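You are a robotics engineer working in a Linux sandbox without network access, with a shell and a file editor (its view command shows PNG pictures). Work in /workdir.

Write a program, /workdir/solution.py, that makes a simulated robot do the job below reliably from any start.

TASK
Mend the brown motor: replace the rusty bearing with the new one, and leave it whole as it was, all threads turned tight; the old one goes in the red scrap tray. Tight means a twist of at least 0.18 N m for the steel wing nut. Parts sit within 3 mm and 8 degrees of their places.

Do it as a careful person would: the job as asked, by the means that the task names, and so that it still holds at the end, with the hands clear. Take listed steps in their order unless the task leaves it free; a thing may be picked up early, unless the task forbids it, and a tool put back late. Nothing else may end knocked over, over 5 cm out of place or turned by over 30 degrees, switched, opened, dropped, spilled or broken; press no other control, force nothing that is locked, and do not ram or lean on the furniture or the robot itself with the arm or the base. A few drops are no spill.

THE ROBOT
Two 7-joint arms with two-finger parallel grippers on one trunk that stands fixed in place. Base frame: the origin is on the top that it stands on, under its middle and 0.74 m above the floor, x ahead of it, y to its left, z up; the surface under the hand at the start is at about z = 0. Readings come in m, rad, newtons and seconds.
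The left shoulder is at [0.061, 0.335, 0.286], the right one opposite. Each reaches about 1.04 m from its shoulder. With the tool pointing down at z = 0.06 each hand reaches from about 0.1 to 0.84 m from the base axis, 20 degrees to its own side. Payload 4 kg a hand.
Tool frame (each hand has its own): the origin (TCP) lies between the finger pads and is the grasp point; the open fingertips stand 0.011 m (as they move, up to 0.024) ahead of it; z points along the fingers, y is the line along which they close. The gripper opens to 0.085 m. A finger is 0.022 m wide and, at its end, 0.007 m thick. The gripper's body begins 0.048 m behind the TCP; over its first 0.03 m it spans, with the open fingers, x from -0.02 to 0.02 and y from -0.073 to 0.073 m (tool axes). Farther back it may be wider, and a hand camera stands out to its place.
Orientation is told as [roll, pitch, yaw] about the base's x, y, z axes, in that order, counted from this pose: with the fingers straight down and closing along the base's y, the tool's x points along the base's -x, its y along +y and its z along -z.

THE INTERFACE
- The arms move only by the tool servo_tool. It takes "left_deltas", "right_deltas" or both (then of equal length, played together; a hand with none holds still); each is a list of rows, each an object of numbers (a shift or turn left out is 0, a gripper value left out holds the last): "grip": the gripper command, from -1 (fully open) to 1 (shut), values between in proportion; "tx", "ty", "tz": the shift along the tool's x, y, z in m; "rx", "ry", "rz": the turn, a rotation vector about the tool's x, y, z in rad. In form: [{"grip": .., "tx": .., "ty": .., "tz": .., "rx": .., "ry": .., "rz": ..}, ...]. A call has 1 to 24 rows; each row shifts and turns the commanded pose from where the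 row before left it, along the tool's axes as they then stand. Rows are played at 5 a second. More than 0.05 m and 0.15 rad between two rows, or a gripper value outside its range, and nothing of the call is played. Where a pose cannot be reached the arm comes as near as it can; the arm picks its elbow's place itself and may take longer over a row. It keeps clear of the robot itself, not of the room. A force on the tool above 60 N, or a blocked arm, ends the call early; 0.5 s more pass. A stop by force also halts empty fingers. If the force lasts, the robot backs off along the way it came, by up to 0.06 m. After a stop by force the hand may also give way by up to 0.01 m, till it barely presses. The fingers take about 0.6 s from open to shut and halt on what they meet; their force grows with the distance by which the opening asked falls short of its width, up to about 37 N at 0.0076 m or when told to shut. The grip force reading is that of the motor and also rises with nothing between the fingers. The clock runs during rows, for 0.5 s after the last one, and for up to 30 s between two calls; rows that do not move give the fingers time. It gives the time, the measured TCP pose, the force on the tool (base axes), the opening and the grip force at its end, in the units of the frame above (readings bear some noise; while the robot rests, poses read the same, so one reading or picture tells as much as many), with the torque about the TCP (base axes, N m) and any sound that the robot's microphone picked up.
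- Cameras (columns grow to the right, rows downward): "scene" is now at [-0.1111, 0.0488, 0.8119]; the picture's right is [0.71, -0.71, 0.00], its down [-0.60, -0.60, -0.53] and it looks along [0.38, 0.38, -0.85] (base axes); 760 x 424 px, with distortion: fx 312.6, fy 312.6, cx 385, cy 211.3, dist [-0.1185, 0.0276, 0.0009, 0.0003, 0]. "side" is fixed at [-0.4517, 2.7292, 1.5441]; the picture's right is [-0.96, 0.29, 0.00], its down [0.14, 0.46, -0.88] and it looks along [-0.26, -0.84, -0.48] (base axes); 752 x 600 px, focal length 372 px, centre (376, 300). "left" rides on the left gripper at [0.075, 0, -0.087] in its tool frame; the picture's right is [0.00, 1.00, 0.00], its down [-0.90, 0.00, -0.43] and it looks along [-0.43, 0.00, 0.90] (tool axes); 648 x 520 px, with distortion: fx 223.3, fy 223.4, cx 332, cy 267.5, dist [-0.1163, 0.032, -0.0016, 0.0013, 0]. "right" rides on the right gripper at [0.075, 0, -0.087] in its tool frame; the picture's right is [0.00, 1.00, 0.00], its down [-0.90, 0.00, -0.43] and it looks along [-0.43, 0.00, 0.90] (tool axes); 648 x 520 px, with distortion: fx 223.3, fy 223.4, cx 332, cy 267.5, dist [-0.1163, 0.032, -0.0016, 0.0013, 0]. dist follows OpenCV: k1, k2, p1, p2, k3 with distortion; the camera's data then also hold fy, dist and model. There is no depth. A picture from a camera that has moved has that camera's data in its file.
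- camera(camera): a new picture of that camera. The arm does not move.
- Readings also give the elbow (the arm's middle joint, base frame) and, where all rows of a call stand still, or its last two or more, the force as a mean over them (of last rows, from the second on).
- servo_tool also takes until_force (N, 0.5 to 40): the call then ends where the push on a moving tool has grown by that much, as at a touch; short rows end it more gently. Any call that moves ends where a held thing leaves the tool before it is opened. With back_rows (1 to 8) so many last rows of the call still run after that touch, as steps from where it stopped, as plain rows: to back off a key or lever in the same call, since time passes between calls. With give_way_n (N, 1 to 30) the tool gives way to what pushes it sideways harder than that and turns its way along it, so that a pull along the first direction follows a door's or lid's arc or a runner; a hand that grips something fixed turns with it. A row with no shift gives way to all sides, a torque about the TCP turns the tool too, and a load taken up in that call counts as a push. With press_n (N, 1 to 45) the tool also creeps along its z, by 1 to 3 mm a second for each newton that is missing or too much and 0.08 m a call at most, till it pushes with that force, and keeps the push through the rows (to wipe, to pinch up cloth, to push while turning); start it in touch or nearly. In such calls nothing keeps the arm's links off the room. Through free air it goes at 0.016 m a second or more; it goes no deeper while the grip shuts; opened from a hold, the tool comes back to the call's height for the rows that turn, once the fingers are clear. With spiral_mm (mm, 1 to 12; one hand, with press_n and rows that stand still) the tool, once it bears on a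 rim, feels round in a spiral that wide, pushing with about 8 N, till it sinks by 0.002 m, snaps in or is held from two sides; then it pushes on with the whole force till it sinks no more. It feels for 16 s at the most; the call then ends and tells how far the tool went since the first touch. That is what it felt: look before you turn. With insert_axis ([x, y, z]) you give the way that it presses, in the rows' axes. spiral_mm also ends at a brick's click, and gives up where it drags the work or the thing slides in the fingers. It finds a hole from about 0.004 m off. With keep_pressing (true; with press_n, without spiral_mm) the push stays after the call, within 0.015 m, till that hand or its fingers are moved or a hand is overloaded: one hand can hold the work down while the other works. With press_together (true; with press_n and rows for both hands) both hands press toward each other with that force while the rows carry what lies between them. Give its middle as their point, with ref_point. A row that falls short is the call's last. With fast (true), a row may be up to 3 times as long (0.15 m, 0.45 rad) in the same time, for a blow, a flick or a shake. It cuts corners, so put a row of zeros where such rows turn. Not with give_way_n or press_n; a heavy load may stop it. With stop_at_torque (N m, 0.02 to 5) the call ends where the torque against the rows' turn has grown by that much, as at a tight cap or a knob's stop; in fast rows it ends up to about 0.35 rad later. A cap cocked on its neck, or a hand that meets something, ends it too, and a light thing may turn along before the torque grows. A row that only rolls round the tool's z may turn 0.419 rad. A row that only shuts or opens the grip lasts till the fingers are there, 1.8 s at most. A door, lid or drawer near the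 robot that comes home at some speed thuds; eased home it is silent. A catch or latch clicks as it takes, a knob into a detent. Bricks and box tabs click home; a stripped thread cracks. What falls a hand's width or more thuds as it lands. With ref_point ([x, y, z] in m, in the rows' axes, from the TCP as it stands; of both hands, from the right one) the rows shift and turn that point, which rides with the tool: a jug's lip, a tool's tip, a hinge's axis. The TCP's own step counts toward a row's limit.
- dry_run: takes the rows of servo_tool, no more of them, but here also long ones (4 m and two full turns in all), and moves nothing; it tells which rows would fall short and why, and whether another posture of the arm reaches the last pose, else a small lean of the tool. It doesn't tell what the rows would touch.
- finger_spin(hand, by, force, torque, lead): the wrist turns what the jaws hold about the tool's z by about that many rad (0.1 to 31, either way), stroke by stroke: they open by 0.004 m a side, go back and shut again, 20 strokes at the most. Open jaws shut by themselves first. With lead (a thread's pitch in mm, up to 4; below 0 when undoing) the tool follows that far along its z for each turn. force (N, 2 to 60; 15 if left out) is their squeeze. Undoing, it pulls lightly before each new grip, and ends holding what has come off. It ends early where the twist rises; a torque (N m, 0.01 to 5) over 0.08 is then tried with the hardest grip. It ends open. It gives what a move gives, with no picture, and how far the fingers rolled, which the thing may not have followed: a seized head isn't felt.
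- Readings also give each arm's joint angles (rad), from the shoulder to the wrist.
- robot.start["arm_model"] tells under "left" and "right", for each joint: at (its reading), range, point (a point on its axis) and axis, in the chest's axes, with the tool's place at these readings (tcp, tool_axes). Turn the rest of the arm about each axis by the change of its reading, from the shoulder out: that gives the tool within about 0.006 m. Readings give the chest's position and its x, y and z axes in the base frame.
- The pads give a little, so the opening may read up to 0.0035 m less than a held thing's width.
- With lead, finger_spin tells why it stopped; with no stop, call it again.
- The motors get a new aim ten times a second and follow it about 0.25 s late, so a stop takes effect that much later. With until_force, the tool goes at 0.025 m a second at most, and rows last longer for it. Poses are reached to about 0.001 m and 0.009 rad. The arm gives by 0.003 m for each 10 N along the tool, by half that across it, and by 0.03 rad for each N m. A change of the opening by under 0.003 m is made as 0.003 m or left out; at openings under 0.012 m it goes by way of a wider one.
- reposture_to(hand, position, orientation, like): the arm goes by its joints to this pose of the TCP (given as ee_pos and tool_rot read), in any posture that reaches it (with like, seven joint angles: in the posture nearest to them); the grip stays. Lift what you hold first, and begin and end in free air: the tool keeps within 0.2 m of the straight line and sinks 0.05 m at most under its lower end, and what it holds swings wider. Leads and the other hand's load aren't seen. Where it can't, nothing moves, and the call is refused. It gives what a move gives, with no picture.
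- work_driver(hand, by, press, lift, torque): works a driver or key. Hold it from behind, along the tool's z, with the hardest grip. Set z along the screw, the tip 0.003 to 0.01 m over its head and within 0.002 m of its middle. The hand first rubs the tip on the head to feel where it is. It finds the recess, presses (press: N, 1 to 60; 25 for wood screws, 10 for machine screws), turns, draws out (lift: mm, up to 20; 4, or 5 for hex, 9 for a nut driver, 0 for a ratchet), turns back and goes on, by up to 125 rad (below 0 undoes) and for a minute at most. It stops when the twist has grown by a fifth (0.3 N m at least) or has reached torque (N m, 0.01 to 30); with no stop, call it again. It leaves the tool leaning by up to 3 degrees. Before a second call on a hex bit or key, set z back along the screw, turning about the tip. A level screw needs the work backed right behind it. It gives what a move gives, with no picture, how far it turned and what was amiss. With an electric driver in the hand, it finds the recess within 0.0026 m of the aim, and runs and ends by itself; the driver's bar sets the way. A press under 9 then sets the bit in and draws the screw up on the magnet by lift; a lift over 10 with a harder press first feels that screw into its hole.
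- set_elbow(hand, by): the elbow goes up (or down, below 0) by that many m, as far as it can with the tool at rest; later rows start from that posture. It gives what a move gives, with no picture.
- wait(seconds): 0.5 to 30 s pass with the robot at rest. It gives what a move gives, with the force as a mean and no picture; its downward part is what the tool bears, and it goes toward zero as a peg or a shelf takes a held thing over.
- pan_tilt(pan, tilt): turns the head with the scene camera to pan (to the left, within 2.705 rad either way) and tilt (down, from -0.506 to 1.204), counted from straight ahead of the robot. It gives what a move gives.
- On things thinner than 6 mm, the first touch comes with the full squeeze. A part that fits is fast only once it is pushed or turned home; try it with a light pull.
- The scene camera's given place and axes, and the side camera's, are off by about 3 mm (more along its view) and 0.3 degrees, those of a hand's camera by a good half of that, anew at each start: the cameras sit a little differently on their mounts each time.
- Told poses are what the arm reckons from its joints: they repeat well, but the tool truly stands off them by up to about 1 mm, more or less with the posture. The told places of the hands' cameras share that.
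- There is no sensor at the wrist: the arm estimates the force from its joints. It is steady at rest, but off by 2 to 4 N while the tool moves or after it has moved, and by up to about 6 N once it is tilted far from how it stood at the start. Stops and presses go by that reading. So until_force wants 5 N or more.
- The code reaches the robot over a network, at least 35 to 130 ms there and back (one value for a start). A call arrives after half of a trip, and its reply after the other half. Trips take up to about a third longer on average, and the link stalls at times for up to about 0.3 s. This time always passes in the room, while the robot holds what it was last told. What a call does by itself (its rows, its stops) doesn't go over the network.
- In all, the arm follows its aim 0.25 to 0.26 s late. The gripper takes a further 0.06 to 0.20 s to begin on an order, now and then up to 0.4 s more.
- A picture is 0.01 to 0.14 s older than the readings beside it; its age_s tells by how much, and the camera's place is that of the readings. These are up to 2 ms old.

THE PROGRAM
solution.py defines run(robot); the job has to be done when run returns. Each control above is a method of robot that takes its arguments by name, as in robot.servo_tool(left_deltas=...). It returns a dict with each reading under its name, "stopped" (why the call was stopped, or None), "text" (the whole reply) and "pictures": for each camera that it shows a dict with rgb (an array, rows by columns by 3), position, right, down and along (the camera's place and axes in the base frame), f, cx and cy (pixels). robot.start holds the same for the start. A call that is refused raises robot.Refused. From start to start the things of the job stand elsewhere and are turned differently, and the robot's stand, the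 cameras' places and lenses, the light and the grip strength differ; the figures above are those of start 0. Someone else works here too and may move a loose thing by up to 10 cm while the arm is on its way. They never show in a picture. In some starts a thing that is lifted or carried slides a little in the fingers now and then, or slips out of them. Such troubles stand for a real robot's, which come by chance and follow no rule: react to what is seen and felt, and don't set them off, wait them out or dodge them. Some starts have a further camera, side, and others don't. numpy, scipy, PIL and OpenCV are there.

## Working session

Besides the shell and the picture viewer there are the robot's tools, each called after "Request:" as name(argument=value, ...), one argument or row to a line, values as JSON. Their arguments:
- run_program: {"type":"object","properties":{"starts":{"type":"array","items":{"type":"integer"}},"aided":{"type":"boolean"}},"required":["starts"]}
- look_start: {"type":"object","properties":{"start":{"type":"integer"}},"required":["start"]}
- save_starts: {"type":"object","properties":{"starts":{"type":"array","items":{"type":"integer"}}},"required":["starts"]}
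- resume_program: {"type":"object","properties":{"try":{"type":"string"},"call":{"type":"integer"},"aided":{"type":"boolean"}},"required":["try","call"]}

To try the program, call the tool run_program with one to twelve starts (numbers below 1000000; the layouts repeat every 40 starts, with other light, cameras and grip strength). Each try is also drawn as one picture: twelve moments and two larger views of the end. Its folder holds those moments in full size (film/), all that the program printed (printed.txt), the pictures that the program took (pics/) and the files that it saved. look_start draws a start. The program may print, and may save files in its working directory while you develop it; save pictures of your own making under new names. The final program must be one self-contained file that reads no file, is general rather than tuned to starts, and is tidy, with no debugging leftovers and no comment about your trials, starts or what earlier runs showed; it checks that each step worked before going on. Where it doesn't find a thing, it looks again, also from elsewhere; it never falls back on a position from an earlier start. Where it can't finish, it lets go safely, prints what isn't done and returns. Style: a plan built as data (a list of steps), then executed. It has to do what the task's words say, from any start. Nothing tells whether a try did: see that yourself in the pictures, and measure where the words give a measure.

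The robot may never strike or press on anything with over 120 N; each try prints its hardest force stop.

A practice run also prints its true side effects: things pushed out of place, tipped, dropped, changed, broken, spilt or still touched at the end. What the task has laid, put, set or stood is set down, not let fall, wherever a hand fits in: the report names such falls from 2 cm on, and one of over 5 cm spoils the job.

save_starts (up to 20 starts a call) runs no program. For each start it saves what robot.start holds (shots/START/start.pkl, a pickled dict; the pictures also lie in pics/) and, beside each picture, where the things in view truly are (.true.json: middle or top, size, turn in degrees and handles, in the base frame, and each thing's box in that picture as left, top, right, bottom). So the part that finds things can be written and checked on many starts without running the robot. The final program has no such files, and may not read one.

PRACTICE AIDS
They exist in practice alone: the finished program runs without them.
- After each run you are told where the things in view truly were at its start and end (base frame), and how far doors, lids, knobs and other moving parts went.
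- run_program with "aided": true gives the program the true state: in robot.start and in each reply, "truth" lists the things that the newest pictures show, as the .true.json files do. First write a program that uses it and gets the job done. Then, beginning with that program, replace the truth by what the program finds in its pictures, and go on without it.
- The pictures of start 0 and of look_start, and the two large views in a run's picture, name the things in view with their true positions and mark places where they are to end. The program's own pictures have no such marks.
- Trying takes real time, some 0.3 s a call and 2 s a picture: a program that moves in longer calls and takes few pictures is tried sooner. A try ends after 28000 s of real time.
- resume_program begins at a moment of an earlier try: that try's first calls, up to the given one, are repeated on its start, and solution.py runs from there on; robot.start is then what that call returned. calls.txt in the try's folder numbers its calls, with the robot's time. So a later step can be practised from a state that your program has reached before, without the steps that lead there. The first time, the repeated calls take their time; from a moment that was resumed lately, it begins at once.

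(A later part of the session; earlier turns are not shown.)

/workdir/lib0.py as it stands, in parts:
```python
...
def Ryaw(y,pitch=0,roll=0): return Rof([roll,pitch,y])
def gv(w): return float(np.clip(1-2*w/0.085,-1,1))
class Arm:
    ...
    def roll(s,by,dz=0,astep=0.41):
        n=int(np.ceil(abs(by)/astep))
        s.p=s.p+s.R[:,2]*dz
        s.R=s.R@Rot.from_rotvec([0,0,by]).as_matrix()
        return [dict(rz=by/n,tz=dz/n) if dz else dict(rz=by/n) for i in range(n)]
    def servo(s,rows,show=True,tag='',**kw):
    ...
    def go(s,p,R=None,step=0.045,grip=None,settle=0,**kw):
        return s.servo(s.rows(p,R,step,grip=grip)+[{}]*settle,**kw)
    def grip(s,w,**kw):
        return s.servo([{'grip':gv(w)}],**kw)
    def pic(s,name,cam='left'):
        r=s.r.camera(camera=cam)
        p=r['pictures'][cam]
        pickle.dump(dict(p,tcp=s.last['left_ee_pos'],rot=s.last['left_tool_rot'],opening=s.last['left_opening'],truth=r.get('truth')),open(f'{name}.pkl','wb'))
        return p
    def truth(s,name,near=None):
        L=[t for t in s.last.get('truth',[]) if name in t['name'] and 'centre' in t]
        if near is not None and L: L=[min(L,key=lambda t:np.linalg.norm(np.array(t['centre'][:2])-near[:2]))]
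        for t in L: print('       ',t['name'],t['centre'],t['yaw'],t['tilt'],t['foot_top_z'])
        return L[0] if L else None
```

```bash
cd /workdir; F=$(ls -d runs/* | tail -1); echo $F; cat $F/printed.txt | cut -c1-230
```

```text
runs/006_start0
 t 28.3 p [0.4, 0.5326, 0.0796] e [-0.8, 0.0, 0.6] r [-0.003, 0.002, -2.356] F [-0.2, 0.0, 0.0] M [-0.07, 0.13, -0.03] o 0.024 0.1 j7 -0.063  
turn0 t 32.7 p [0.401, 0.533, 0.0803] e [0.2, 0.4, 1.3] r [0.002, -0.004, 0.785] F [3.5, 0.9, 3.6] M [0.17, 0.31, -0.07] o 0.012 36.3 j7 -2.342  
        steel wing nut [0.401, 0.533, 0.06] 24.0 0 [0.051, 0.069]
pull t 33.8 p [0.401, 0.533, 0.0803] e [0.2, 0.4, -0.7] r [0.001, -0.005, 0.787] F [4.0, 2.1, -1.0] M [0.14, 0.2, -0.03] o 0.012 36.9 j7 -2.342  
        steel wing nut [0.401, 0.533, 0.06] 24.0 0 [0.051, 0.069]
back t 38.8 p [0.4002, 0.5325, 0.0792] e [-0.6, -0.1, 0.2] r [0.0, 0.0, -2.356] F [-0.3, -0.4, -0.2] M [0.38, 0.04, 0.15] o 0.024 0.0 j7 -0.913  
turn1 t 42.7 p [0.4011, 0.5327, 0.08] e [0.3, 0.1, 1.0] r [0.002, -0.004, 0.789] F [1.7, 1.4, 0.5] M [0.07, -0.02, -0.14] o 0.012 36.7 j7 -2.327  
        steel wing nut [0.401, 0.532, 0.061] -156.0 0 [0.052, 0.07]
pull t 43.6 p [0.4011, 0.5327, 0.0799] e [0.3, 0.1, -1.1] r [0.003, -0.002, 0.787] F [2.4, 1.6, -2.1] M [0.04, 0.0, -0.14] o 0.012 36.7 j7 -2.328  
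        steel wing nut [0.401, 0.532, 0.061] -156.0 0 [0.052, 0.07]
back t 48.6 p [0.4008, 0.5327, 0.0805] e [0.0, 0.1, 0.5] r [-0.005, 0.004, -2.358] F [-0.3, -0.3, -0.5] M [0.02, 0.13, -0.07] o 0.024 0.0 j7 -0.895  
turn2 t 52.6 p [0.4005, 0.5318, 0.0813] e [-0.3, -0.8, 1.3] r [0.0, -0.005, 0.787] F [-2.5, -1.9, 2.0] M [-0.13, -0.21, -0.03] o 0.012 36.6 j7 -2.307  
        steel wing nut [0.401, 0.532, 0.061] 24.0 0 [0.052, 0.07]
pull t 53.6 p [0.4006, 0.5318, 0.0813] e [-0.2, -0.8, -0.7] r [0.003, -0.003, 0.785] F [0.6, -1.7, -3.1] M [-0.06, -0.17, -0.05] o 0.012 36.9 j7 -2.309  
        steel wing nut [0.401, 0.532, 0.061] 24.0 0 [0.052, 0.07]
back t 58.2 p [0.4001, 0.5329, 0.0801] e [-0.7, 0.3, 0.1] r [-0.007, -0.003, -2.358] F [-0.6, 0.5, 0.9] M [-0.05, -0.1, -0.05] o 0.024 0.1 j7 -0.846  
turn3 t 62.2 p [0.4007, 0.5322, 0.0808] e [-0.1, -0.4, 0.8] r [-0.002, -0.003, 0.787] F [-1.6, 1.1, -0.3] M [-0.32, 0.25, 0.0] o 0.012 36.4 j7 -2.438  
        steel wing nut [0.401, 0.532, 0.062] -156.0 0 [0.053, 0.071]
pull t 63.1 p [0.4007, 0.5322, 0.0809] e [-0.1, -0.4, -1.1] r [0.0, -0.001, 0.784] F [-0.9, 1.8, -3.7] M [-0.3, 0.26, 0.0] o 0.012 37.1 j7 -2.438  
        steel wing nut [0.401, 0.532, 0.062] -156.0 0 [0.053, 0.071]
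back t 67.8 p [0.4009, 0.5327, 0.0814] e [0.1, 0.1, 0.4] r [-0.007, 0.003, -2.358] F [0.0, 0.6, 0.1] M [-0.07, 0.09, 0.04] o 0.024 0.1 j7 -1.059  
turn4 t 71.7 p [0.4004, 0.5321, 0.0818] e [-0.4, -0.5, 0.8] r [0.003, -0.003, 0.794] F [-3.1, 0.1, 1.0] M [-0.28, 0.18, -0.15] o 0.012 37.1 j7 -2.426  
        steel wing nut [0.401, 0.532, 0.062] 25.0 0 [0.053, 0.071]
pull t 72.8 p [0.4004, 0.5321, 0.0819] e [-0.4, -0.5, -1.1] r [0.004, -0.004, 0.787] F [-0.7, 0.9, -3.5] M [-0.18, 0.16, -0.12] o 0.012 36.6 j7 -2.421  
        steel wing nut [0.401, 0.532, 0.062] 24.0 0 [0.053, 0.071]
back t 77.6 p [0.3995, 0.5321, 0.0809] e [-1.3, -0.5, -0.1] r [-0.007, 0.002, -2.351] F [-0.5, 0.2, 0.3] M [-0.06, 0.02, 0.02] o 0.024 0.1 j7 -1.031  
turn5 t 81.5 p [0.4004, 0.5321, 0.0816] e [-0.4, -0.5, 0.6] r [0.004, -0.002, 0.789] F [-3.9, 1.8, 0.3] M [-0.22, 0.07, -0.05] o 0.012 37.1 j7 -2.395  
        steel wing nut [0.401, 0.532, 0.063] -156.0 0 [0.054, 0.072]
pull t 82.5 p [0.4004, 0.532, 0.0816] e [-0.4, -0.6, -1.4] r [0.006, -0.002, 0.789] F [-3.2, 2.3, -1.9] M [-0.25, 0.07, -0.03] o 0.012 36.8 j7 -2.395  
        steel wing nut [0.401, 0.532, 0.063] -156.0 0 [0.054, 0.072]
back t 87.1 p [0.4003, 0.5322, 0.0817] e [-0.5, -0.4, -0.3] r [-0.005, 0.0, -2.358] F [0.4, 0.6, -0.7] M [0.06, 0.12, -0.12] o 0.024 0.1 j7 -0.981  
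turn6 t 91.2 p [0.4006, 0.5323, 0.0825] e [-0.2, -0.3, 0.5] r [0.0, -0.002, 0.785] F [0.7, -1.3, -0.8] M [-0.09, 0.05, -0.18] o 0.012 35.9 j7 -2.368  
        steel wing nut [0.401, 0.532, 0.063] 24.0 0 [0.054, 0.072]
pull t 92.2 p [0.4005, 0.5323, 0.0825] e [-0.3, -0.3, -1.5] r [0.0, -0.002, 0.785] F [2.0, -1.6, -3.5] M [-0.08, 0.03, -0.17] o 0.012 36.6 j7 -2.368  
        steel wing nut [0.401, 0.532, 0.063] 24.0 0 [0.054, 0.072]
back t 96.8 p [0.4, 0.5323, 0.0816] e [-0.8, -0.3, -0.4] r [-0.003, -0.004, -2.356] F [-0.5, 0.2, 0.9] M [0.0, 0.17, -0.02] o 0.024 0.0 j7 -0.951  
turn7 t 100.8 p [0.4007, 0.532, 0.0822] e [-0.1, -0.6, 0.2] r [0.0, -0.005, 0.789] F [1.1, -1.8, -0.7] M [0.15, -0.06, -0.09] o 0.012 36.8 j7 -2.346  
        steel wing nut [0.401, 0.532, 0.064] -156.0 0 [0.055, 0.073]
pull t 101.8 p [0.4007, 0.532, 0.0822] e [-0.1, -0.6, -1.8] r [0.002, -0.004, 0.787] F [2.8, -1.5, -5.4] M [0.13, -0.03, -0.09] o 0.012 36.8 j7 -2.347  
        steel wing nut [0.401, 0.532, 0.064] -156.0 0 [0.055, 0.073]
back t 106.9 p [0.4002, 0.5325, 0.0829] e [-0.6, -0.1, -0.1] r [-0.005, 0.003, -2.358] F [0.6, 0.8, 0.8] M [-0.24, 0.07, 0.1] o 0.024 0.0 j7 -0.915  
turn8 t 110.9 p [0.4003, 0.5315, 0.0835] e [-0.5, -1.1, 0.5] r [0.003, -0.002, 0.789] F [-4.8, -1.0, 0.7] M [-0.28, 0.12, -0.08] o 0.012 36.9 j7 -2.334  
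        steel wing nut [0.401, 0.532, 0.064] 24.0 0 [0.055, 0.073]
pull t 111.9 p [0.4003, 0.5315, 0.0835] e [-0.5, -1.1, -1.5] r [0.003, 0.0, 0.789] F [-3.5, -0.3, -3.8] M [-0.27, 0.11, -0.08] o 0.012 36.7 j7 -2.335  
        steel wing nut [0.401, 0.532, 0.064] 24.0 0 [0.055, 0.073]
back t 117.0 p [0.4002, 0.5324, 0.0831] e [-0.6, -0.2, 0.1] r [0.0, 0.004, -2.358] F [-0.3, -0.1, 0.1] M [0.09, 0.09, -0.08] o 0.024 0.0 j7 -0.874  
turn9 t 121.0 p [0.4002, 0.5317, 0.0838] e [-0.6, -0.9, 0.8] r [0.0, -0.004, 0.784] F [-4.0, -4.2, 0.5] M [-0.21, 0.38, 0.07] o 0.012 37.0 j7 -2.306  
        steel wing nut [0.401, 0.532, 0.065] -156.0 0 [0.056, 0.074]
pull t 122.0 p [0.4003, 0.5318, 0.0838] e [-0.5, -0.8, -1.2] r [0.0, -0.002, 0.787] F [-2.9, -3.6, -3.8] M [-0.18, 0.44, 0.06] o 0.012 37.1 j7 -2.309  
        steel wing nut [0.401, 0.532, 0.065] -156.0 0 [0.056, 0.074]
back t 127.5 p [0.3996, 0.5326, 0.0832] e [-1.2, 0.0, -0.8] r [-0.006, 0.002, -2.351] F [-0.1, 0.2, -1.3] M [0.13, -0.15, -0.07] o 0.024 0.0 j7 -0.85  
turn10 t 131.4 p [0.4005, 0.5319, 0.084] e [-0.3, -0.7, 0.0] r [0.002, 0.0, 0.786] F [-1.4, -1.2, 0.3] M [0.03, 0.06, -0.13] o 0.012 36.9 j7 -2.295  
        steel wing nut [0.401, 0.532, 0.065] 24.0 0 [0.056, 0.074]
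pull t 132.4 p [0.4005, 0.5319, 0.084] e [-0.3, -0.7, -2.0] r [0.002, 0.0, 0.786] F [0.5, -1.6, -1.9] M [0.04, 0.06, -0.12] o 0.012 37.1 j7 -2.295  
        steel wing nut [0.401, 0.532, 0.065] 24.0 0 [0.056, 0.074]
back t 137.0 p [0.4007, 0.5326, 0.0838] e [-0.1, 0.0, -0.2] r [-0.007, 0.004, -2.354] F [-0.6, 0.6, -0.4] M [-0.03, 0.18, 0.07] o 0.024 0.0 j7 -0.822  
turn11 t 141.2 p [0.4, 0.5317, 0.0843] e [-0.8, -0.9, 0.3] r [0.0, -0.002, 0.792] F [-3.1, -4.0, 1.6] M [0.21, 0.13, 0.05] o 0.012 36.9 j7 -2.428  
        steel wing nut [0.401, 0.532, 0.066] -156.0 0 [0.057, 0.075]
pull t 142.2 p [0.4, 0.5317, 0.0843] e [-0.8, -0.9, -1.7] r [0.0, 0.0, 0.792] F [-2.9, -2.7, -2.7] M [0.22, 0.1, 0.07] o 0.012 37.5 j7 -2.429  
        steel wing nut [0.401, 0.532, 0.066] -156.0 0 [0.057, 0.075]
back t 147.4 p [0.4002, 0.5325, 0.0845] e [-0.6, -0.1, -0.5] r [-0.007, 0.002, -2.355] F [-0.4, 0.2, 0.4] M [0.04, 0.06, 0.1] o 0.024 0.1 j7 -1.025  
turn12 t 151.5 p [0.4003, 0.5321, 0.0848] e [-0.5, -0.5, -0.2] r [0.004, -0.005, 0.789] F [0.0, -2.0, -0.4] M [-0.16, 0.25, 0.03] o 0.012 37.1 j7 -2.402  
        steel wing nut [0.401, 0.532, 0.066] 24.0 0 [0.057, 0.075]
pull t 152.6 p [0.4003, 0.5323, 0.087] e [-0.5, -0.3, -0.0] r [0.005, -0.005, 0.789] F [-0.2, -1.1, -1.5] M [-0.1, 0.28, 0.05] o 0.012 37.5 j7 -2.405  
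        steel wing nut [0.401, 0.532, 0.068] 24.0 0 [0.059, 0.077]
back t 157.2 p [0.4002, 0.5325, 0.0862] e [-0.6, -0.1, -0.8] r [0.0, 0.003, -2.354] F [0.4, 0.1, -1.1] M [-0.21, 0.19, 0.12] o 0.024 0.0 j7 -0.974  
turn13 t 161.2 p [0.4004, 0.5324, 0.0864] e [-0.4, -0.2, -0.6] r [0.003, -0.002, 0.784] F [-0.2, -2.4, 3.9] M [-0.12, 0.15, -0.04] o 0.012 36.2 j7 -2.374  
        steel wing nut [0.401, 0.532, 0.066] -157.0 0 [0.057, 0.075]
pull t 162.2 p [0.4006, 0.5323, 0.0886] e [-0.2, -0.3, -0.4] r [0.003, -0.004, 0.784] F [1.1, -0.9, -0.3] M [-0.08, 0.24, -0.09] o 0.012 36.6 j7 -2.379  
        steel wing nut [0.401, 0.532, 0.068] -157.0 0 [0.059, 0.077]
back t 167.0 p [0.3999, 0.5324, 0.0861] e [-0.9, -0.2, -0.9] r [-0.002, 0.0, -2.358] F [0.0, -0.6, 0.6] M [0.15, 0.15, 0.12] o 0.024 0.0 j7 -0.937  
turn14 t 170.9 p [0.401, 0.5328, 0.0863] e [0.2, 0.2, -0.7] r [0.005, -0.002, 0.787] F [-0.8, -0.7, -0.9] M [0.06, 0.03, 0.06] o 0.012 36.5 j7 -2.358  
        steel wing nut [0.401, 0.532, 0.066] 24.0 0 [0.057, 0.075]
pull t 171.9 p [0.4006, 0.5326, 0.0881] e [-0.2, 0.0, -0.9] r [0.005, -0.001, 0.785] F [-0.8, -0.7, -1.1] M [-0.04, 0.1, -0.06] o 0.012 36.9 j7 -2.36  
        steel wing nut [0.4, 0.532, 0.068] 24.0 0 [0.059, 0.077]
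back t 176.6 p [0.4003, 0.5331, 0.0863] e [-0.5, 0.5, -0.7] r [-0.005, 0.0, -2.36] F [-1.1, 0.2, 0.2] M [-0.33, -0.13, 0.14] o 0.024 0.0 j7 -0.901  
turn15 t 180.6 p [0.4003, 0.5319, 0.0871] e [-0.5, -0.7, 0.1] r [0.004, -0.005, 0.792] F [-2.5, -0.1, -0.4] M [-0.14, 0.19, -0.07] o 0.012 36.6 j7 -2.337  
        steel wing nut [0.401, 0.532, 0.067] -156.0 1 [0.057, 0.076]
pull t 181.6 p [0.4, 0.5322, 0.0882] e [-0.8, -0.4, -0.8] r [0.002, -0.004, 0.789] F [-0.2, -0.7, -0.5] M [-0.02, 0.05, -0.1] o 0.012 36.9 j7 -2.335  
        steel wing nut [0.401, 0.532, 0.068] -156.0 0 [0.059, 0.077]
back t 186.3 p [0.4001, 0.5328, 0.0859] e [-0.7, 0.2, -1.1] r [-0.005, 0.004, -2.356] F [0.1, 0.9, -0.2] M [-0.24, 0.15, 0.12] o 0.024 0.1 j7 -0.874  
347.811146736145
```

```bash
cd /workdir; cat > body.py <<'EOF'
def run(robot):
    t0=time.time()
    a=Arm(robot)
    C=np.array([0.4842,0.5547,0.0])
    N=C+0.0866*np.array([np.cos(np.radians(195)),np.sin(np.radians(195)),0])
    a.p=np.array([0.4844,0.555,0.087])+0.0866*np.array([np.cos(np.radians(195)),np.sin(np.radians(195)),0]); a.R=Ryaw(-2.356)
    a.go(N+[0,0,0.085],settle=1)
    a.pic('s0')
    z=0.085
    first=True
    for k in range(16):
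        ang=np.pi/2 if first else np.pi
        first=False
        rows=[{'grip':1}]+a.roll(ang)+[{'grip':gv(0.024)}]
        z-=0.0005
        rows+=a.rows(N+[0,0,z+0.018])+a.roll(-np.pi)+a.rows(N+[0,0,z],step=0.02)
        a.servo(rows,tag=f'stroke{k}',**({'fast':True} if k%2 else {}))
        t=a.truth('nut',N)
        if t['foot_top_z'][0]<0.0525: break
    a.pic('s1')
    for k in range(4):
        a.grip(0)
        done=False
        for j in range(18):
            a.servo(a.roll(np.pi/18)+[{}],tag=f'slow{k}.{j}')
            t=a.truth('nut',N)
            if abs(a.last['left_moment'][2])>0.35: done=True
            if done: break
        if done: break
        a.servo([{'grip':gv(0.024)}]+a.rows(N+[0,0,z+0.018])+a.roll(-np.pi)+a.rows(N+[0,0,z],step=0.02))
    for j in range(16):
        a.servo(a.roll(np.pi/36)+[{}],tag=f'more{j}')
        t=a.truth('nut',N)
    a.grip(0.024)
    a.pic('end')
    print(time.time()-t0)
EOF
cat lib0.py body.py > solution.py
```

```text
(no output)
```

Request:
resume_program(
  try="runs/006_start0",
  call=86,
  aided=true,
)

```text
start 0: the program ran to its end; ended at 271 s after 85 calls; force stops 0; side effects: wc cover is still touched; picture: runs/007_start0/film.png
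truly, at the start (base frame, m): new bearing middle [0.321, 0.605, 0.015], turned 77.0 degrees; motor top cover middle [0.484, 0.555, 0.072], turned -135.0 degrees; cream canopy middle [0.484, 0.555, 0.108], turned -135.0 degrees; steel wing nut middle [0.546, 0.494, 0.06], turned -135.0 degrees; steel wing nut middle [0.507, 0.639, 0.06], turned -135.0 degrees; steel wing nut middle [0.401, 0.533, 0.06], turned -135.0 degrees; red scrap tray top [0.226, 0.417, 0.013], turned -135.0 degrees; blue work t-shirt middle [0.258, 0.078, 0.044], its own corners (two of the hem, then the upper outer ends) [[0.186, 0.139, 0.003], [0.278, 0.084, 0.002], [0.113, 0.047, 0.012], [0.252, 0.168, 0.001]], the middle of its top edge [0.313, -0.021, 0.004], 12% lying open; ceiling fan motor middle [0.484, 0.555, 0.071], turned -135.0 degrees; ceiling fan job board middle [0.495, 0.544, 0.016], turned -135.0 degrees; red scrap tray middle [0.226, 0.417, 0.02], turned -135.0 degrees; ceiling fan leaflet middle [0.687, 0.331, 0.133], turned -136.0 degrees; bright starting coil middle [0.152, -0.11, 0.034], turned -45.0 degrees; dark running coil middle [0.103, -0.06, 0.034], turned -45.0 degrees
truly, at the end (base frame, m): new bearing middle [0.321, 0.605, 0.015], turned 77.0 degrees; motor top cover middle [0.484, 0.555, 0.072], turned -136.0 degrees; cream canopy middle [0.44, 0.379, 0.021], turned -135.0 degrees; steel wing nut middle [0.544, 0.492, 0.06], turned -136.0 degrees; steel wing nut middle [0.4, 0.534, 0.06], turned 128.0 degrees; red scrap tray top [0.226, 0.417, 0.013], turned -135.0 degrees; ceiling fan motor middle [0.484, 0.554, 0.071], turned -136.0 degrees; ceiling fan job board middle [0.495, 0.544, 0.016], turned -135.0 degrees; red scrap tray middle [0.226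, 0.417, 0.02], turned -135.0 degrees; blue work t-shirt middle [0.258, 0.078, 0.044], its own corners (two of the hem, then the upper outer ends) [[0.186, 0.139, 0.003], [0.278, 0.084, 0.002], [0.113, 0.047, 0.012], [0.252, 0.168, 0.001]], the middle of its top edge [0.313, -0.021, 0.004], 12% lying open; ceiling fan leaflet middle [0.687, 0.331, 0.133], turned -136.0 degrees; bright starting coil middle [0.152, -0.11, 0.034], turned -45.0 degrees; dark running coil middle [0.103, -0.06, 0.034], turned -45.0 degrees
7] e [-0.9, 0.5, -3.5] r [-0.005, -0.007, 2.555] F [-2.2, 2.1, 0.8] M [0.06, -0.25, 0.48] o 0.0127 36.8 j7 1.937  
        steel wing nut [0.4, 0.533, 0.06] 171.0 0 [0.051, 0.069]
more6 t 261.2 p [0.3997, 0.5329, 0.077] e [-0.9, 0.6, -3.5] r [-0.003, -0.005, 2.468] F [-3.3, -0.2, 2.3] M [0.25, -0.01, 0.68] o 0.0127 36.8 j7 2.009  
        steel wing nut [0.4, 0.533, 0.06] 166.0 0 [0.051, 0.069]
more7 t 262.2 p [0.3997, 0.5329, 0.077] e [-0.9, 0.6, -3.5] r [-0.003, -0.007, 2.382] F [-3.3, 1.3, -0.6] M [0.21, -0.18, 0.68] o 0.0132 36.5 j7 2.084  
        steel wing nut [0.4, 0.533, 0.06] 161.0 0 [0.051, 0.069]
more8 t 263.1 p [0.3998, 0.5329, 0.077] e [-0.8, 0.6, -3.5] r [-0.003, -0.009, 2.295] F [-2.7, 2.6, -0.4] M [-0.03, -0.28, 0.83] o 0.0132 36.9 j7 2.152  
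        steel wing nut [0.4, 0.533, 0.06] 157.0 0 [0.051, 0.069]
more9 t 264.1 p [0.3998, 0.533, 0.0769] e [-0.8, 0.7, -3.6] r [0.0, -0.007, 2.211] F [-1.1, 1.1, 0.2] M [0.29, 0.27, 0.88] o 0.0132 36.9 j7 2.217  
        steel wing nut [0.4, 0.533, 0.06] 152.0 0 [0.051, 0.069]
more10 t 265.1 p [0.3998, 0.533, 0.077] e [-0.8, 0.7, -3.5] r [0.0, -0.007, 2.129] F [-3.0, 1.8, -0.8] M [0.03, -0.06, 0.94] o 0.0135 36.4 j7 2.288  
        steel wing nut [0.4, 0.533, 0.06] 148.0 0 [0.051, 0.069]
more11 t 266.0 p [0.3999, 0.5331, 0.0769] e [-0.7, 0.8, -3.6] r [0.002, -0.007, 2.037] F [-1.3, 2.7, 0.6] M [-0.18, 0.32, 0.84] o 0.0135 37.0 j7 2.358  
        steel wing nut [0.4, 0.533, 0.06] 143.0 0 [0.051, 0.069]
more12 t 267.0 p [0.3999, 0.533, 0.0769] e [-0.7, 0.7, -3.6] r [0.0, -0.009, 1.952] F [-0.3, 3.6, 0.6] M [-0.23, 0.14, 1.06] o 0.0145 36.4 j7 2.423  
        steel wing nut [0.4, 0.533, 0.06] 139.0 0 [0.051, 0.069]
more13 t 267.9 p [0.4001, 0.5329, 0.0769] e [-0.5, 0.6, -3.6] r [0.0, -0.009, 1.866] F [2.5, 3.0, 0.2] M [0.0, 0.38, 0.87] o 0.0152 36.8 j7 2.499  
        steel wing nut [0.4, 0.533, 0.06] 137.0 0 [0.051, 0.069]
more14 t 268.9 p [0.4, 0.533, 0.0769] e [-0.6, 0.7, -3.6] r [0.0, -0.008, 1.782] F [2.6, 2.4, 0.6] M [0.02, 0.23, 0.95] o 0.0155 36.9 j7 2.566  
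        steel wing nut [0.4, 0.533, 0.06] 132.0 0 [0.051, 0.069]
more15 t 269.9 p [0.4001, 0.5332, 0.077] e [-0.5, 0.9, -3.5] r [0.005, -0.005, 1.691] F [1.7, 1.8, -0.7] M [0.51, 0.37, 0.97] o 0.016 36.9 j7 2.63  
        steel wing nut [0.4, 0.534, 0.06] 128.0 0 [0.051, 0.069]
 t 271.3 p [0.3998, 0.5312, 0.0768] e [-0.8, -1.1, -3.7] r [0.007, -0.004, 1.653] F [-2.2, -2.0, 0.5] M [0.19, 0.21, -0.02] o 0.0235 0.0 j7 2.658  
361.15972995758057
```

```bash
cd /workdir; F=$(ls -d runs/* | tail -1); echo $F; cat $F/printed.txt | sed -E 's/ p \[[^]]*\]//; s/steel wing nut//' | cut -c1-200 | paste -sd' ' | sed -E 's/ +/ /g; s/(stroke|slow|more)/\n\1/g'
```

```text
runs/007_start0
 t 139.2 e [0.2, -0.1, -1.2] r [-0.005, 0.007, -2.354] F [-0.5, 0.8, 3.9] M [-0.07, 0.1, 0.04] o 0.012 36.6 j7 -0.824 
stroke0 t 144.1 e [-0.7, -0.2, -3.5] r [0.003, 0.0, -0.784] F [-0.8, -1.6, -0.5] M [0.04, -0.02, 0.09] o 0.024 0.0 j7 -1.232 [0.4, 0.532, 0.065] -64.0 0 [0.056, 0.074] 
stroke1 t 150.3 e [-0.3, 0.3, -3.1] r [0.002, 0.0, -0.787] F [-0.9, -1.4, 0.6] M [0.24, -0.1, -0.03] o 0.0245 0.0 j7 -0.955 [0.4, 0.532, 0.065] 118.0 0 [0.056, 0.074] 
stroke2 t 156.3 e [-0.9, 0.2, -3.4] r [0.001, 0.002, -0.782] F [-1.1, -0.4, 0.8] M [-0.16, -0.01, -0.08] o 0.0245 0.0 j7 -0.99 [0.4, 0.532, 0.064] -64.0 0 [0.055, 0.073] 
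stroke3 t 162.4 e [-0.5, -0.3, -3.3] r [0.0, 0.002, -0.786] F [-0.6, -2.7, 0.7] M [0.09, 0.05, -0.09] o 0.024 0.1 j7 -1.023 [0.4, 0.532, 0.064] 119.0 0 [0.055, 0.073] 
stroke4 t 168.7 e [-0.8, -0.1, -2.8] r [0.003, 0.007, -0.782] F [-1.4, -0.9, 1.6] M [0.2, -0.13, -0.17] o 0.024 0.1 j7 -1.058 [0.4, 0.533, 0.063] -64.0 0 [0.054, 0.072] 
stroke5 t 174.8 e [-0.9, -0.5, -2.8] r [0.0, 0.002, -0.782] F [-0.4, -1.0, 2.9] M [0.02, 0.02, -0.2] o 0.024 0.0 j7 -1.084 [0.4, 0.533, 0.063] 119.0 0 [0.054, 0.072] 
stroke6 t 180.9 e [-0.9, 0.1, -2.1] r [0.004, 0.004, -0.784] F [-1.7, -0.7, 2.6] M [0.05, 0.23, 0.0] o 0.024 0.1 j7 -0.904 [0.4, 0.533, 0.062] -62.0 0 [0.053, 0.071] 
stroke7 t 187.0 e [-0.9, -0.1, -2.9] r [0.002, 0.0, -0.782] F [-0.8, -2.3, 2.4] M [0.04, 0.01, -0.19] o 0.024 0.1 j7 -0.93 [0.4, 0.533, 0.062] 118.0 0 [0.053, 0.071] 
stroke8 t 193.1 e [-0.5, -0.5, -2.5] r [0.002, -0.002, -0.782] F [-1.0, -0.8, 2.2] M [-0.08, -0.02, 0.02] o 0.0245 0.1 j7 -0.956 [0.4, 0.533, 0.061] -64.0 0 [0.052, 0.07] t 194.1 e [-0.6, 0.4, -3.4] r [0.003, 0.007, -0.782] F [0.6, 2.4, 0.0] M [-0.21, 0.02, 0.0] o 0.012 37.1 j7 -0.962 
slow0.0 t 195.0 e [-0.6, 0.4, -3.5] r [0.0, 0.007, -0.961] F [0.2, -1.1, 0.7] M [0.32, 0.12, 0.0] o 0.012 36.3 j7 -0.817 [0.4, 0.533, 0.061] -75.0 0 [0.052, 0.07] 
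slow0.1 t 196.0 e [-0.7, 0.5, -3.5] r [0.0, 0.002, -1.134] F [0.4, 0.1, 0.9] M [-0.05, 0.31, 0.0] o 0.012 37.0 j7 -0.67 [0.4, 0.533, 0.061] -85.0 0 [0.052, 0.07] 
slow0.2 t 197.0 e [-0.7, 0.4, -3.5] r [-0.002, 0.003, -1.306] F [-1.3, -0.1, 0.6] M [-0.12, 0.09, 0.09] o 0.012 36.5 j7 -0.532 [0.4, 0.533, 0.061] -95.0 0 [0.052, 0.07] 
slow0.3 t 197.9 e [-0.8, 0.4, -3.6] r [-0.002, 0.004, -1.482] F [-2.5, 2.0, 0.5] M [-0.06, 0.25, -0.11] o 0.012 36.6 j7 -0.393 [0.4, 0.533, 0.061] -105.0 0 [0.052, 0.07] 
slow0.4 t 198.9 e [-0.8, 0.3, -3.6] r [-0.002, 0.005, -1.656] F [-1.8, 0.4, -1.1] M [0.36, 0.17, -0.04] o 0.012 36.9 j7 -0.255 [0.4, 0.533, 0.061] -115.0 0 [0.052, 0.07] 
slow0.5 t 199.9 e [-0.8, 0.3, -3.7] r [-0.001, 0.003, -1.831] F [-2.0, -0.2, -1.5] M [0.3, 0.13, -0.05] o 0.012 36.4 j7 -0.117 [0.4, 0.533, 0.061] -125.0 0 [0.052, 0.07] 
slow0.6 t 200.8 e [-0.9, 0.3, -3.7] r [-0.004, 0.004, -2.009] F [-2.3, 1.5, 1.3] M [-0.03, 0.2, -0.1] o 0.012 36.9 j7 0.038 [0.4, 0.533, 0.061] -136.0 0 [0.052, 0.07] 
slow0.7 t 201.8 e [-0.9, 0.3, -3.8] r [-0.004, 0.004, -2.18] F [-2.6, 1.9, 0.5] M [-0.1, 0.1, 0.12] o 0.012 37.5 j7 0.169 [0.4, 0.533, 0.061] -145.0 0 [0.052, 0.07] 
slow0.8 t 202.8 e [-0.9, 0.3, -3.8] r [-0.004, 0.002, -2.354] F [-2.8, 2.2, 1.2] M [-0.33, 0.16, 0.1] o 0.012 37.3 j7 0.302 [0.4, 0.533, 0.061] -155.0 0 [0.052, 0.07] 
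slow0.9 t 203.7 e [-0.9, 0.3, -3.9] r [-0.007, 0.002, -2.527] F [-1.8, 2.5, -0.5] M [-0.03, 0.31, 0.11] o 0.012 36.3 j7 0.431 [0.4, 0.533, 0.061] -165.0 0 [0.052, 0.07] 
slow0.10 t 204.7 e [-0.9, 0.2, -3.9] r [-0.01, 0.003, -2.702] F [-1.8, 0.8, 0.9] M [0.05, 0.25, 0.21] o 0.012 36.8 j7 0.56 [0.4, 0.533, 0.061] -175.0 0 [0.052, 0.07] 
slow0.11 t 205.6 e [-0.8, 0.3, -3.9] r [-0.007, -0.002, -2.884] F [-0.9, 2.4, -0.3] M [-0.03, 0.38, 0.18] o 0.012 37.1 j7 0.698 [0.4, 0.533, 0.061] 174.0 0 [0.052, 0.07] 
slow0.12 t 206.6 e [-0.9, 0.3, -3.9] r [-0.005, 0.0, -3.056] F [-0.6, 2.5, -0.1] M [0.03, 0.14, 0.04] o 0.012 36.5 j7 0.831 [0.4, 0.533, 0.061] 164.0 0 [0.052, 0.07] 
slow0.13 t 207.6 e [-1.1, 0.3, -4.1] r [-0.009, -0.002, 3.054] F [-2.1, 1.8, 0.9] M [0.12, -0.07, -0.25] o 0.012 36.7 j7 0.977 [0.4, 0.533, 0.061] 154.0 0 [0.052, 0.07] 
slow0.14 t 208.5 e [-1.1, 0.4, -4.1] r [-0.004, -0.002, 2.881] F [-2.2, 2.4, 0.4] M [0.07, 0.01, -0.07] o 0.012 36.7 j7 1.11 [0.4, 0.532, 0.061] 144.0 0 [0.052, 0.07] 
slow0.15 t 210.2 e [-1.1, 0.3, -4.1] r [-0.007, -0.002, 2.705] F [-1.6, 0.1, -0.4] M [0.12, -0.14, -0.22] o 0.012 36.4 j7 1.239 [0.4, 0.532, 0.061] 134.0 0 [0.052, 0.07] 
slow0.16 t 211.2 e [-1.0, 0.4, -4.1] r [-0.002, -0.004, 2.536] F [0.6, 0.1, -2.7] M [0.13, -0.1, -0.2] o 0.012 36.8 j7 1.367 [0.4, 0.532, 0.061] 125.0 0 [0.052, 0.07] 
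slow0.17 t 212.2 e [-1.0, 0.4, -4.1] r [0.0, -0.004, 2.358] F [0.0, 1.0, -4.2] M [-0.07, -0.16, -0.06] o 0.012 37.1 j7 1.496 [0.4, 0.532, 0.061] 114.0 0 [0.052, 0.07] t 216.2 e [-1.0, -0.4, -1.6] r [0.004, 0.005, -0.784] F [-2.4, -0.2, 3.8] M [0.03, 0.05, -0.01] o 0.024 0.0 j7 -0.813 t 217.4 e [-0.3, 0.0, -2.3] r [0.005, 0.004, -0.785] F [1.7, 0.1, 3.5] M [0.06, 0.06, 0.04] o 0.012 37.0 j7 -0.812 
slow1.0 t 219.1 e [-0.3, 0.1, -2.4] r [0.0, 0.003, -0.963] F [0.9, -0.5, 3.4] M [0.1, 0.11, -0.12] o 0.012 36.5 j7 -0.658 [0.4, 0.532, 0.061] 104.0 0 [0.052, 0.07] 
slow1.1 t 220.0 e [-0.4, 0.0, -2.4] r [0.0, 0.004, -1.134] F [-0.1, 0.2, 3.5] M [-0.15, -0.13, -0.19] o 0.012 36.1 j7 -0.51 [0.4, 0.532, 0.061] 94.0 0 [0.052, 0.07] 
slow1.2 t 221.0 e [-0.4, 0.0, -2.4] r [-0.002, 0.003, -1.309] F [-0.8, -0.9, 3.2] M [-0.04, 0.05, -0.11] o 0.012 36.3 j7 -0.353 [0.4, 0.532, 0.061] 84.0 0 [0.052, 0.07] 
slow1.3 t 222.0 e [-0.5, 0.0, -2.5] r [-0.002, 0.003, -1.485] F [-1.8, 0.4, 3.9] M [-0.11, -0.06, 0.09] o 0.012 37.0 j7 -0.202 [0.4, 0.532, 0.061] 74.0 0 [0.052, 0.07] 
slow1.4 t 222.9 e [-0.6, 0.0, -2.5] r [-0.002, 0.003, -1.66] F [-0.7, -1.0, 3.4] M [0.05, 0.02, 0.18] o 0.012 36.5 j7 -0.054 [0.4, 0.532, 0.061] 64.0 0 [0.052, 0.07] 
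slow1.5 t 223.9 e [-0.7, 0.0, -2.5] r [-0.002, 0.003, -1.838] F [-1.7, 0.2, 3.9] M [-0.15, 0.04, 0.01] o 0.012 36.9 j7 0.105 [0.4, 0.532, 0.06] 54.0 0 [0.051, 0.069] 
slow1.6 t 224.9 e [-0.8, 0.1, -2.6] r [-0.002, 0.004, -2.007] F [0.0, 0.4, 3.6] M [-0.22, 0.08, 0.08] o 0.012 36.7 j7 0.244 [0.4, 0.532, 0.06] 44.0 0 [0.051, 0.069] 
slow1.7 t 225.8 e [-1.1, -0.2, -2.5] r [-0.004, 0.002, -2.186] F [0.1, -0.9, 4.5] M [0.05, 0.06, 0.1] o 0.012 37.3 j7 0.387 [0.4, 0.532, 0.06] 34.0 0 [0.051, 0.069] 
slow1.8 t 226.8 e [-1.2, -0.1, -2.5] r [-0.004, 0.002, -2.362] F [-1.3, 0.1, 4.3] M [-0.06, 0.0, -0.04] o 0.012 37.0 j7 0.541 [0.4, 0.533, 0.06] 24.0 0 [0.051, 0.069] 
slow1.9 t 227.8 e [-1.2, -0.1, -2.6] r [-0.005, 0.002, -2.533] F [0.1, -0.6, 4.3] M [-0.02, 0.13, -0.11] o 0.012 36.8 j7 0.677 [0.4, 0.533, 0.06] 14.0 0 [0.051, 0.069] 
slow1.10 t 228.7 e [-1.3, 0.0, -2.6] r [-0.007, 0.001, -2.709] F [-0.1, -0.8, 3.3] M [-0.02, 0.23, -0.03] o 0.012 36.8 j7 0.813 [0.4, 0.533, 0.06] 4.0 0 [0.051, 0.069] 
slow1.11 t 229.7 e [-1.3, 0.0, -2.7] r [-0.009, 0.002, -2.878] F [-2.0, 0.2, 2.7] M [-0.01, -0.05, 0.02] o 0.012 37.0 j7 0.944 [0.4, 0.533, 0.06] -5.0 0 [0.051, 0.069] 
slow1.12 t 230.7 e [-1.2, 0.2, -2.7] r [-0.005, -0.003, -3.054] F [-3.0, 0.8, 4.6] M [-0.05, -0.11, -0.01] o 0.012 37.3 j7 1.098 [0.4, 0.532, 0.06] -16.0 0 [0.051, 0.069] 
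slow1.13 t 231.6 e [-1.2, 0.2, -2.7] r [-0.009, -0.003, 3.055] F [-1.2, -0.1, 4.3] M [0.24, 0.5, 0.0] o 0.012 37.3 j7 1.229 [0.4, 0.532, 0.06] -26.0 0 [0.051, 0.069] 
slow1.14 t 232.6 e [-1.1, 0.3, -2.8] r [-0.007, -0.005, 2.88] F [-2.4, 1.6, 3.4] M [0.03, 0.06, 0.02] o 0.012 36.7 j7 1.361 [0.4, 0.532, 0.06] -36.0 0 [0.051, 0.069] 
slow1.15 t 233.6 e [-1.1, 0.3, -2.8] r [-0.007, -0.003, 2.707] F [-2.6, 1.0, 4.0] M [-0.03, -0.03, -0.14] o 0.012 36.9 j7 1.496 [0.4, 0.532, 0.06] -45.0 0 [0.051, 0.069] 
slow1.16 t 234.5 e [-1.0, 0.5, -2.7] r [-0.002, -0.007, 2.533] F [-3.4, 0.3, 3.2] M [0.23, -0.23, 0.01] o 0.012 37.1 j7 1.634 [0.4, 0.532, 0.06] -55.0 0 [0.051, 0.069] 
slow1.17 t 235.5 e [-1.0, 0.6, -2.8] r [-0.004, -0.005, 2.351] F [-1.3, 0.0, 3.1] M [0.16, 0.2, -0.04] o 0.012 36.8 j7 1.773 [0.4, 0.532, 0.06] -66.0 0 [0.051, 0.069] t 239.7 e [-1.1, 0.6, -2.2] r [-0.002, 0.002, -0.782] F [-1.9, -0.1, 4.5] M [0.18, -0.02, -0.08] o 0.024 0.0 j7 -0.689 t 240.8 e [-0.4, -0.2, -3.1] r [0.0, 0.0, -0.78] F [0.8, 0.6, 2.7] M [0.08, 0.03, -0.06] o 0.012 36.3 j7 -0.691 
slow2.0 t 241.8 e [-0.5, -0.3, -3.1] r [0.0, 0.0, -0.96] F [-0.4, 0.4, 1.1] M [0.14, 0.14, -0.09] o 0.012 37.1 j7 -0.525 [0.4, 0.532, 0.06] -76.0 0 [0.051, 0.069] 
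slow2.1 t 242.8 e [-0.6, -0.3, -3.1] r [0.0, 0.0, -1.133] F [-0.4, 0.1, 0.3] M [-0.01, 0.1, -0.11] o 0.012 36.7 j7 -0.36 [0.4, 0.532, 0.06] -86.0 0 [0.051, 0.069] 
slow2.2 t 243.7 e [-0.7, -0.3, -3.1] r [0.0, 0.0, -1.305] F [-0.9, 0.6, 1.1] M [0.04, -0.02, -0.06] o 0.012 37.0 j7 -0.201 [0.4, 0.532, 0.06] -96.0 0 [0.051, 0.069] 
slow2.3 t 244.7 e [-0.8, -0.4, -3.2] r [0.0, 0.0, -1.482] F [-0.5, -0.7, 0.4] M [0.19, 0.11, -0.07] o 0.012 36.7 j7 -0.033 [0.4, 0.532, 0.06] -106.0 0 [0.051, 0.069] 
slow2.4 t 245.6 e [-0.8, -0.4, -3.2] r [0.0, 0.0, -1.655] F [-1.9, 0.6, 1.3] M [0.07, -0.22, 0.03] o 0.012 36.6 j7 0.122 [0.4, 0.532, 0.06] -116.0 0 [0.051, 0.069] 
slow2.5 t 246.6 e [-0.9, -0.3, -3.2] r [0.0, 0.0, -1.833] F [-1.6, 0.7, -0.2] M [-0.03, -0.05, -0.13] o 0.012 36.5 j7 0.291 [0.4, 0.532, 0.06] -126.0 0 [0.051, 0.069] 
slow2.6 t 247.6 e [-1.0, -0.2, -3.2] r [-0.002, 0.0, -2.004] F [-1.5, 0.0, 0.3] M [-0.14, 0.01, -0.13] o 0.012 36.6 j7 0.442 [0.4, 0.532, 0.06] -135.0 0 [0.051, 0.069] 
slow2.7 t 248.5 e [-1.0, -0.1, -3.2] r [-0.005, -0.002, -2.178] F [-2.0, -2.5, 0.7] M [0.01, 0.11, -0.01] o 0.0125 36.6 j7 0.597 [0.4, 0.532, 0.06] -143.0 0 [0.051, 0.069] 
slow2.8 t 249.6 e [-0.7, 0.3, -3.2] r [-0.007, -0.002, -2.349] F [-1.1, 0.6, 0.5] M [0.16, -0.22, 0.17] o 0.0127 36.4 j7 0.745 [0.4, 0.532, 0.06] -145.0 0 [0.051, 0.069] 
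slow2.9 t 250.6 e [-0.9, 0.2, -3.3] r [-0.007, -0.002, -2.525] F [-0.8, -0.2, 0.5] M [0.21, -0.11, 0.06] o 0.0127 36.5 j7 0.904 [0.4, 0.532, 0.06] -145.0 0 [0.051, 0.069] 
slow2.10 t 251.5 e [-0.9, 0.3, -3.4] r [0.0, 0.0, -2.705] F [-0.1, -0.8, -0.4] M [0.34, -0.02, -0.1] o 0.0127 36.6 j7 1.066 [0.4, 0.532, 0.06] -145.0 0 [0.051, 0.069] 
slow2.11 t 252.5 e [-1.0, 0.3, -3.5] r [-0.003, 0.0, -2.879] F [1.3, -0.1, 0.7] M [0.08, 0.23, 0.08] o 0.012 36.5 j7 1.223 [0.4, 0.532, 0.06] -145.0 0 [0.051, 0.069] 
slow2.12 t 253.5 e [-0.9, 0.3, -3.5] r [-0.005, 0.0, -3.045] F [-0.3, -1.1, 0.3] M [0.25, -0.06, 0.05] o 0.012 37.0 j7 1.361 [0.4, 0.532, 0.06] -152.0 0 [0.051, 0.069] 
slow2.13 t 254.4 e [-1.0, 0.3, -3.5] r [-0.005, -0.002, 3.065] F [0.5, -0.6, 2.4] M [-0.15, 0.23, 0.53] o 0.0125 37.0 j7 1.517 [0.4, 0.533, 0.06] -161.0 0 [0.051, 0.069] 
more0 t 255.4 e [-1.0, 0.4, -3.5] r [-0.005, -0.002, 2.983] F [-1.7, 1.7, 0.8] M [-0.32, 0.21, 0.6] o 0.0125 36.7 j7 1.585 [0.4, 0.533, 0.06] -166.0 0 [0.051, 0.069] 
more1 t 256.4 e [-0.9, 0.4, -3.5] r [-0.007, -0.004, 2.894] F [-2.8, 1.5, 1.4] M [-0.09, 0.21, 0.34] o 0.0125 36.6 j7 1.656 [0.4, 0.533, 0.06] -171.0 0 [0.051, 0.069] 
more2 t 257.3 e [-0.9, 0.4, -3.5] r [-0.007, -0.004, 2.81] F [-3.2, 1.5, 0.1] M [0.04, -0.18, 0.38] o 0.0127 36.9 j7 1.723 [0.4, 0.533, 0.06] -175.0 0 [0.051, 0.069] 
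more3 t 258.3 e [-0.9, 0.4, -3.5] r [-0.005, -0.004, 2.723] F [-0.9, 2.6, 1.2] M [-0.13, 0.12, 0.36] o 0.0127 37.3 j7 1.805 [0.4, 0.533, 0.06] -180.0 0 [0.051, 0.069] 
more4 t 259.3 e [-0.9, 0.5, -3.5] r [-0.005, -0.005, 2.636] F [0.1, 1.4, 2.0] M [-0.16, 0.14, 0.4] o 0.0127 36.7 j7 1.874 [0.4, 0.533, 0.06] 175.0 0 [0.051, 0.069] 
more5 t 260.2 e [-0.9, 0.5, -3.5] r [-0.005, -0.007, 2.555] F [-2.2, 2.1, 0.8] M [0.06, -0.25, 0.48] o 0.0127 36.8 j7 1.937 [0.4, 0.533, 0.06] 171.0 0 [0.051, 0.069] 
more6 t 261.2 e [-0.9, 0.6, -3.5] r [-0.003, -0.005, 2.468] F [-3.3, -0.2, 2.3] M [0.25, -0.01, 0.68] o 0.0127 36.8 j7 2.009 [0.4, 0.533, 0.06] 166.0 0 [0.051, 0.069] 
more7 t 262.2 e [-0.9, 0.6, -3.5] r [-0.003, -0.007, 2.382] F [-3.3, 1.3, -0.6] M [0.21, -0.18, 0.68] o 0.0132 36.5 j7 2.084 [0.4, 0.533, 0.06] 161.0 0 [0.051, 0.069] 
more8 t 263.1 e [-0.8, 0.6, -3.5] r [-0.003, -0.009, 2.295] F [-2.7, 2.6, -0.4] M [-0.03, -0.28, 0.83] o 0.0132 36.9 j7 2.152 [0.4, 0.533, 0.06] 157.0 0 [0.051, 0.069] 
more9 t 264.1 e [-0.8, 0.7, -3.6] r [0.0, -0.007, 2.211] F [-1.1, 1.1, 0.2] M [0.29, 0.27, 0.88] o 0.0132 36.9 j7 2.217 [0.4, 0.533, 0.06] 152.0 0 [0.051, 0.069] 
more10 t 265.1 e [-0.8, 0.7, -3.5] r [0.0, -0.007, 2.129] F [-3.0, 1.8, -0.8] M [0.03, -0.06, 0.94] o 0.0135 36.4 j7 2.288 [0.4, 0.533, 0.06] 148.0 0 [0.051, 0.069] 
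more11 t 266.0 e [-0.7, 0.8, -3.6] r [0.002, -0.007, 2.037] F [-1.3, 2.7, 0.6] M [-0.18, 0.32, 0.84] o 0.0135 37.0 j7 2.358 [0.4, 0.533, 0.06] 143.0 0 [0.051, 0.069] 
more12 t 267.0 e [-0.7, 0.7, -3.6] r [0.0, -0.009, 1.952] F [-0.3, 3.6, 0.6] M [-0.23, 0.14, 1.06] o 0.0145 36.4 j7 2.423 [0.4, 0.533, 0.06] 139.0 0 [0.051, 0.069] 
more13 t 267.9 e [-0.5, 0.6, -3.6] r [0.0, -0.009, 1.866] F [2.5, 3.0, 0.2] M [0.0, 0.38, 0.87] o 0.0152 36.8 j7 2.499 [0.4, 0.533, 0.06] 137.0 0 [0.051, 0.069] 
more14 t 268.9 e [-0.6, 0.7, -3.6] r [0.0, -0.008, 1.782] F [2.6, 2.4, 0.6] M [0.02, 0.23, 0.95] o 0.0155 36.9 j7 2.566 [0.4, 0.533, 0.06] 132.0 0 [0.051, 0.069] 
more15 t 269.9 e [-0.5, 0.9, -3.5] r [0.005, -0.005, 1.691] F [1.7, 1.8, -0.7] M [0.51, 0.37, 0.97] o 0.016 36.9 j7 2.63 [0.4, 0.534, 0.06] 128.0 0 [0.051, 0.069] t 271.3 e [-0.8, -1.1, -3.7] r [0.007, -0.004, 1.653] F [-2.2, -2.0, 0.5] M [0.19, 0.21, -0.02] o 0.0235 0.0 j7 2.658 361.15972995758057
```

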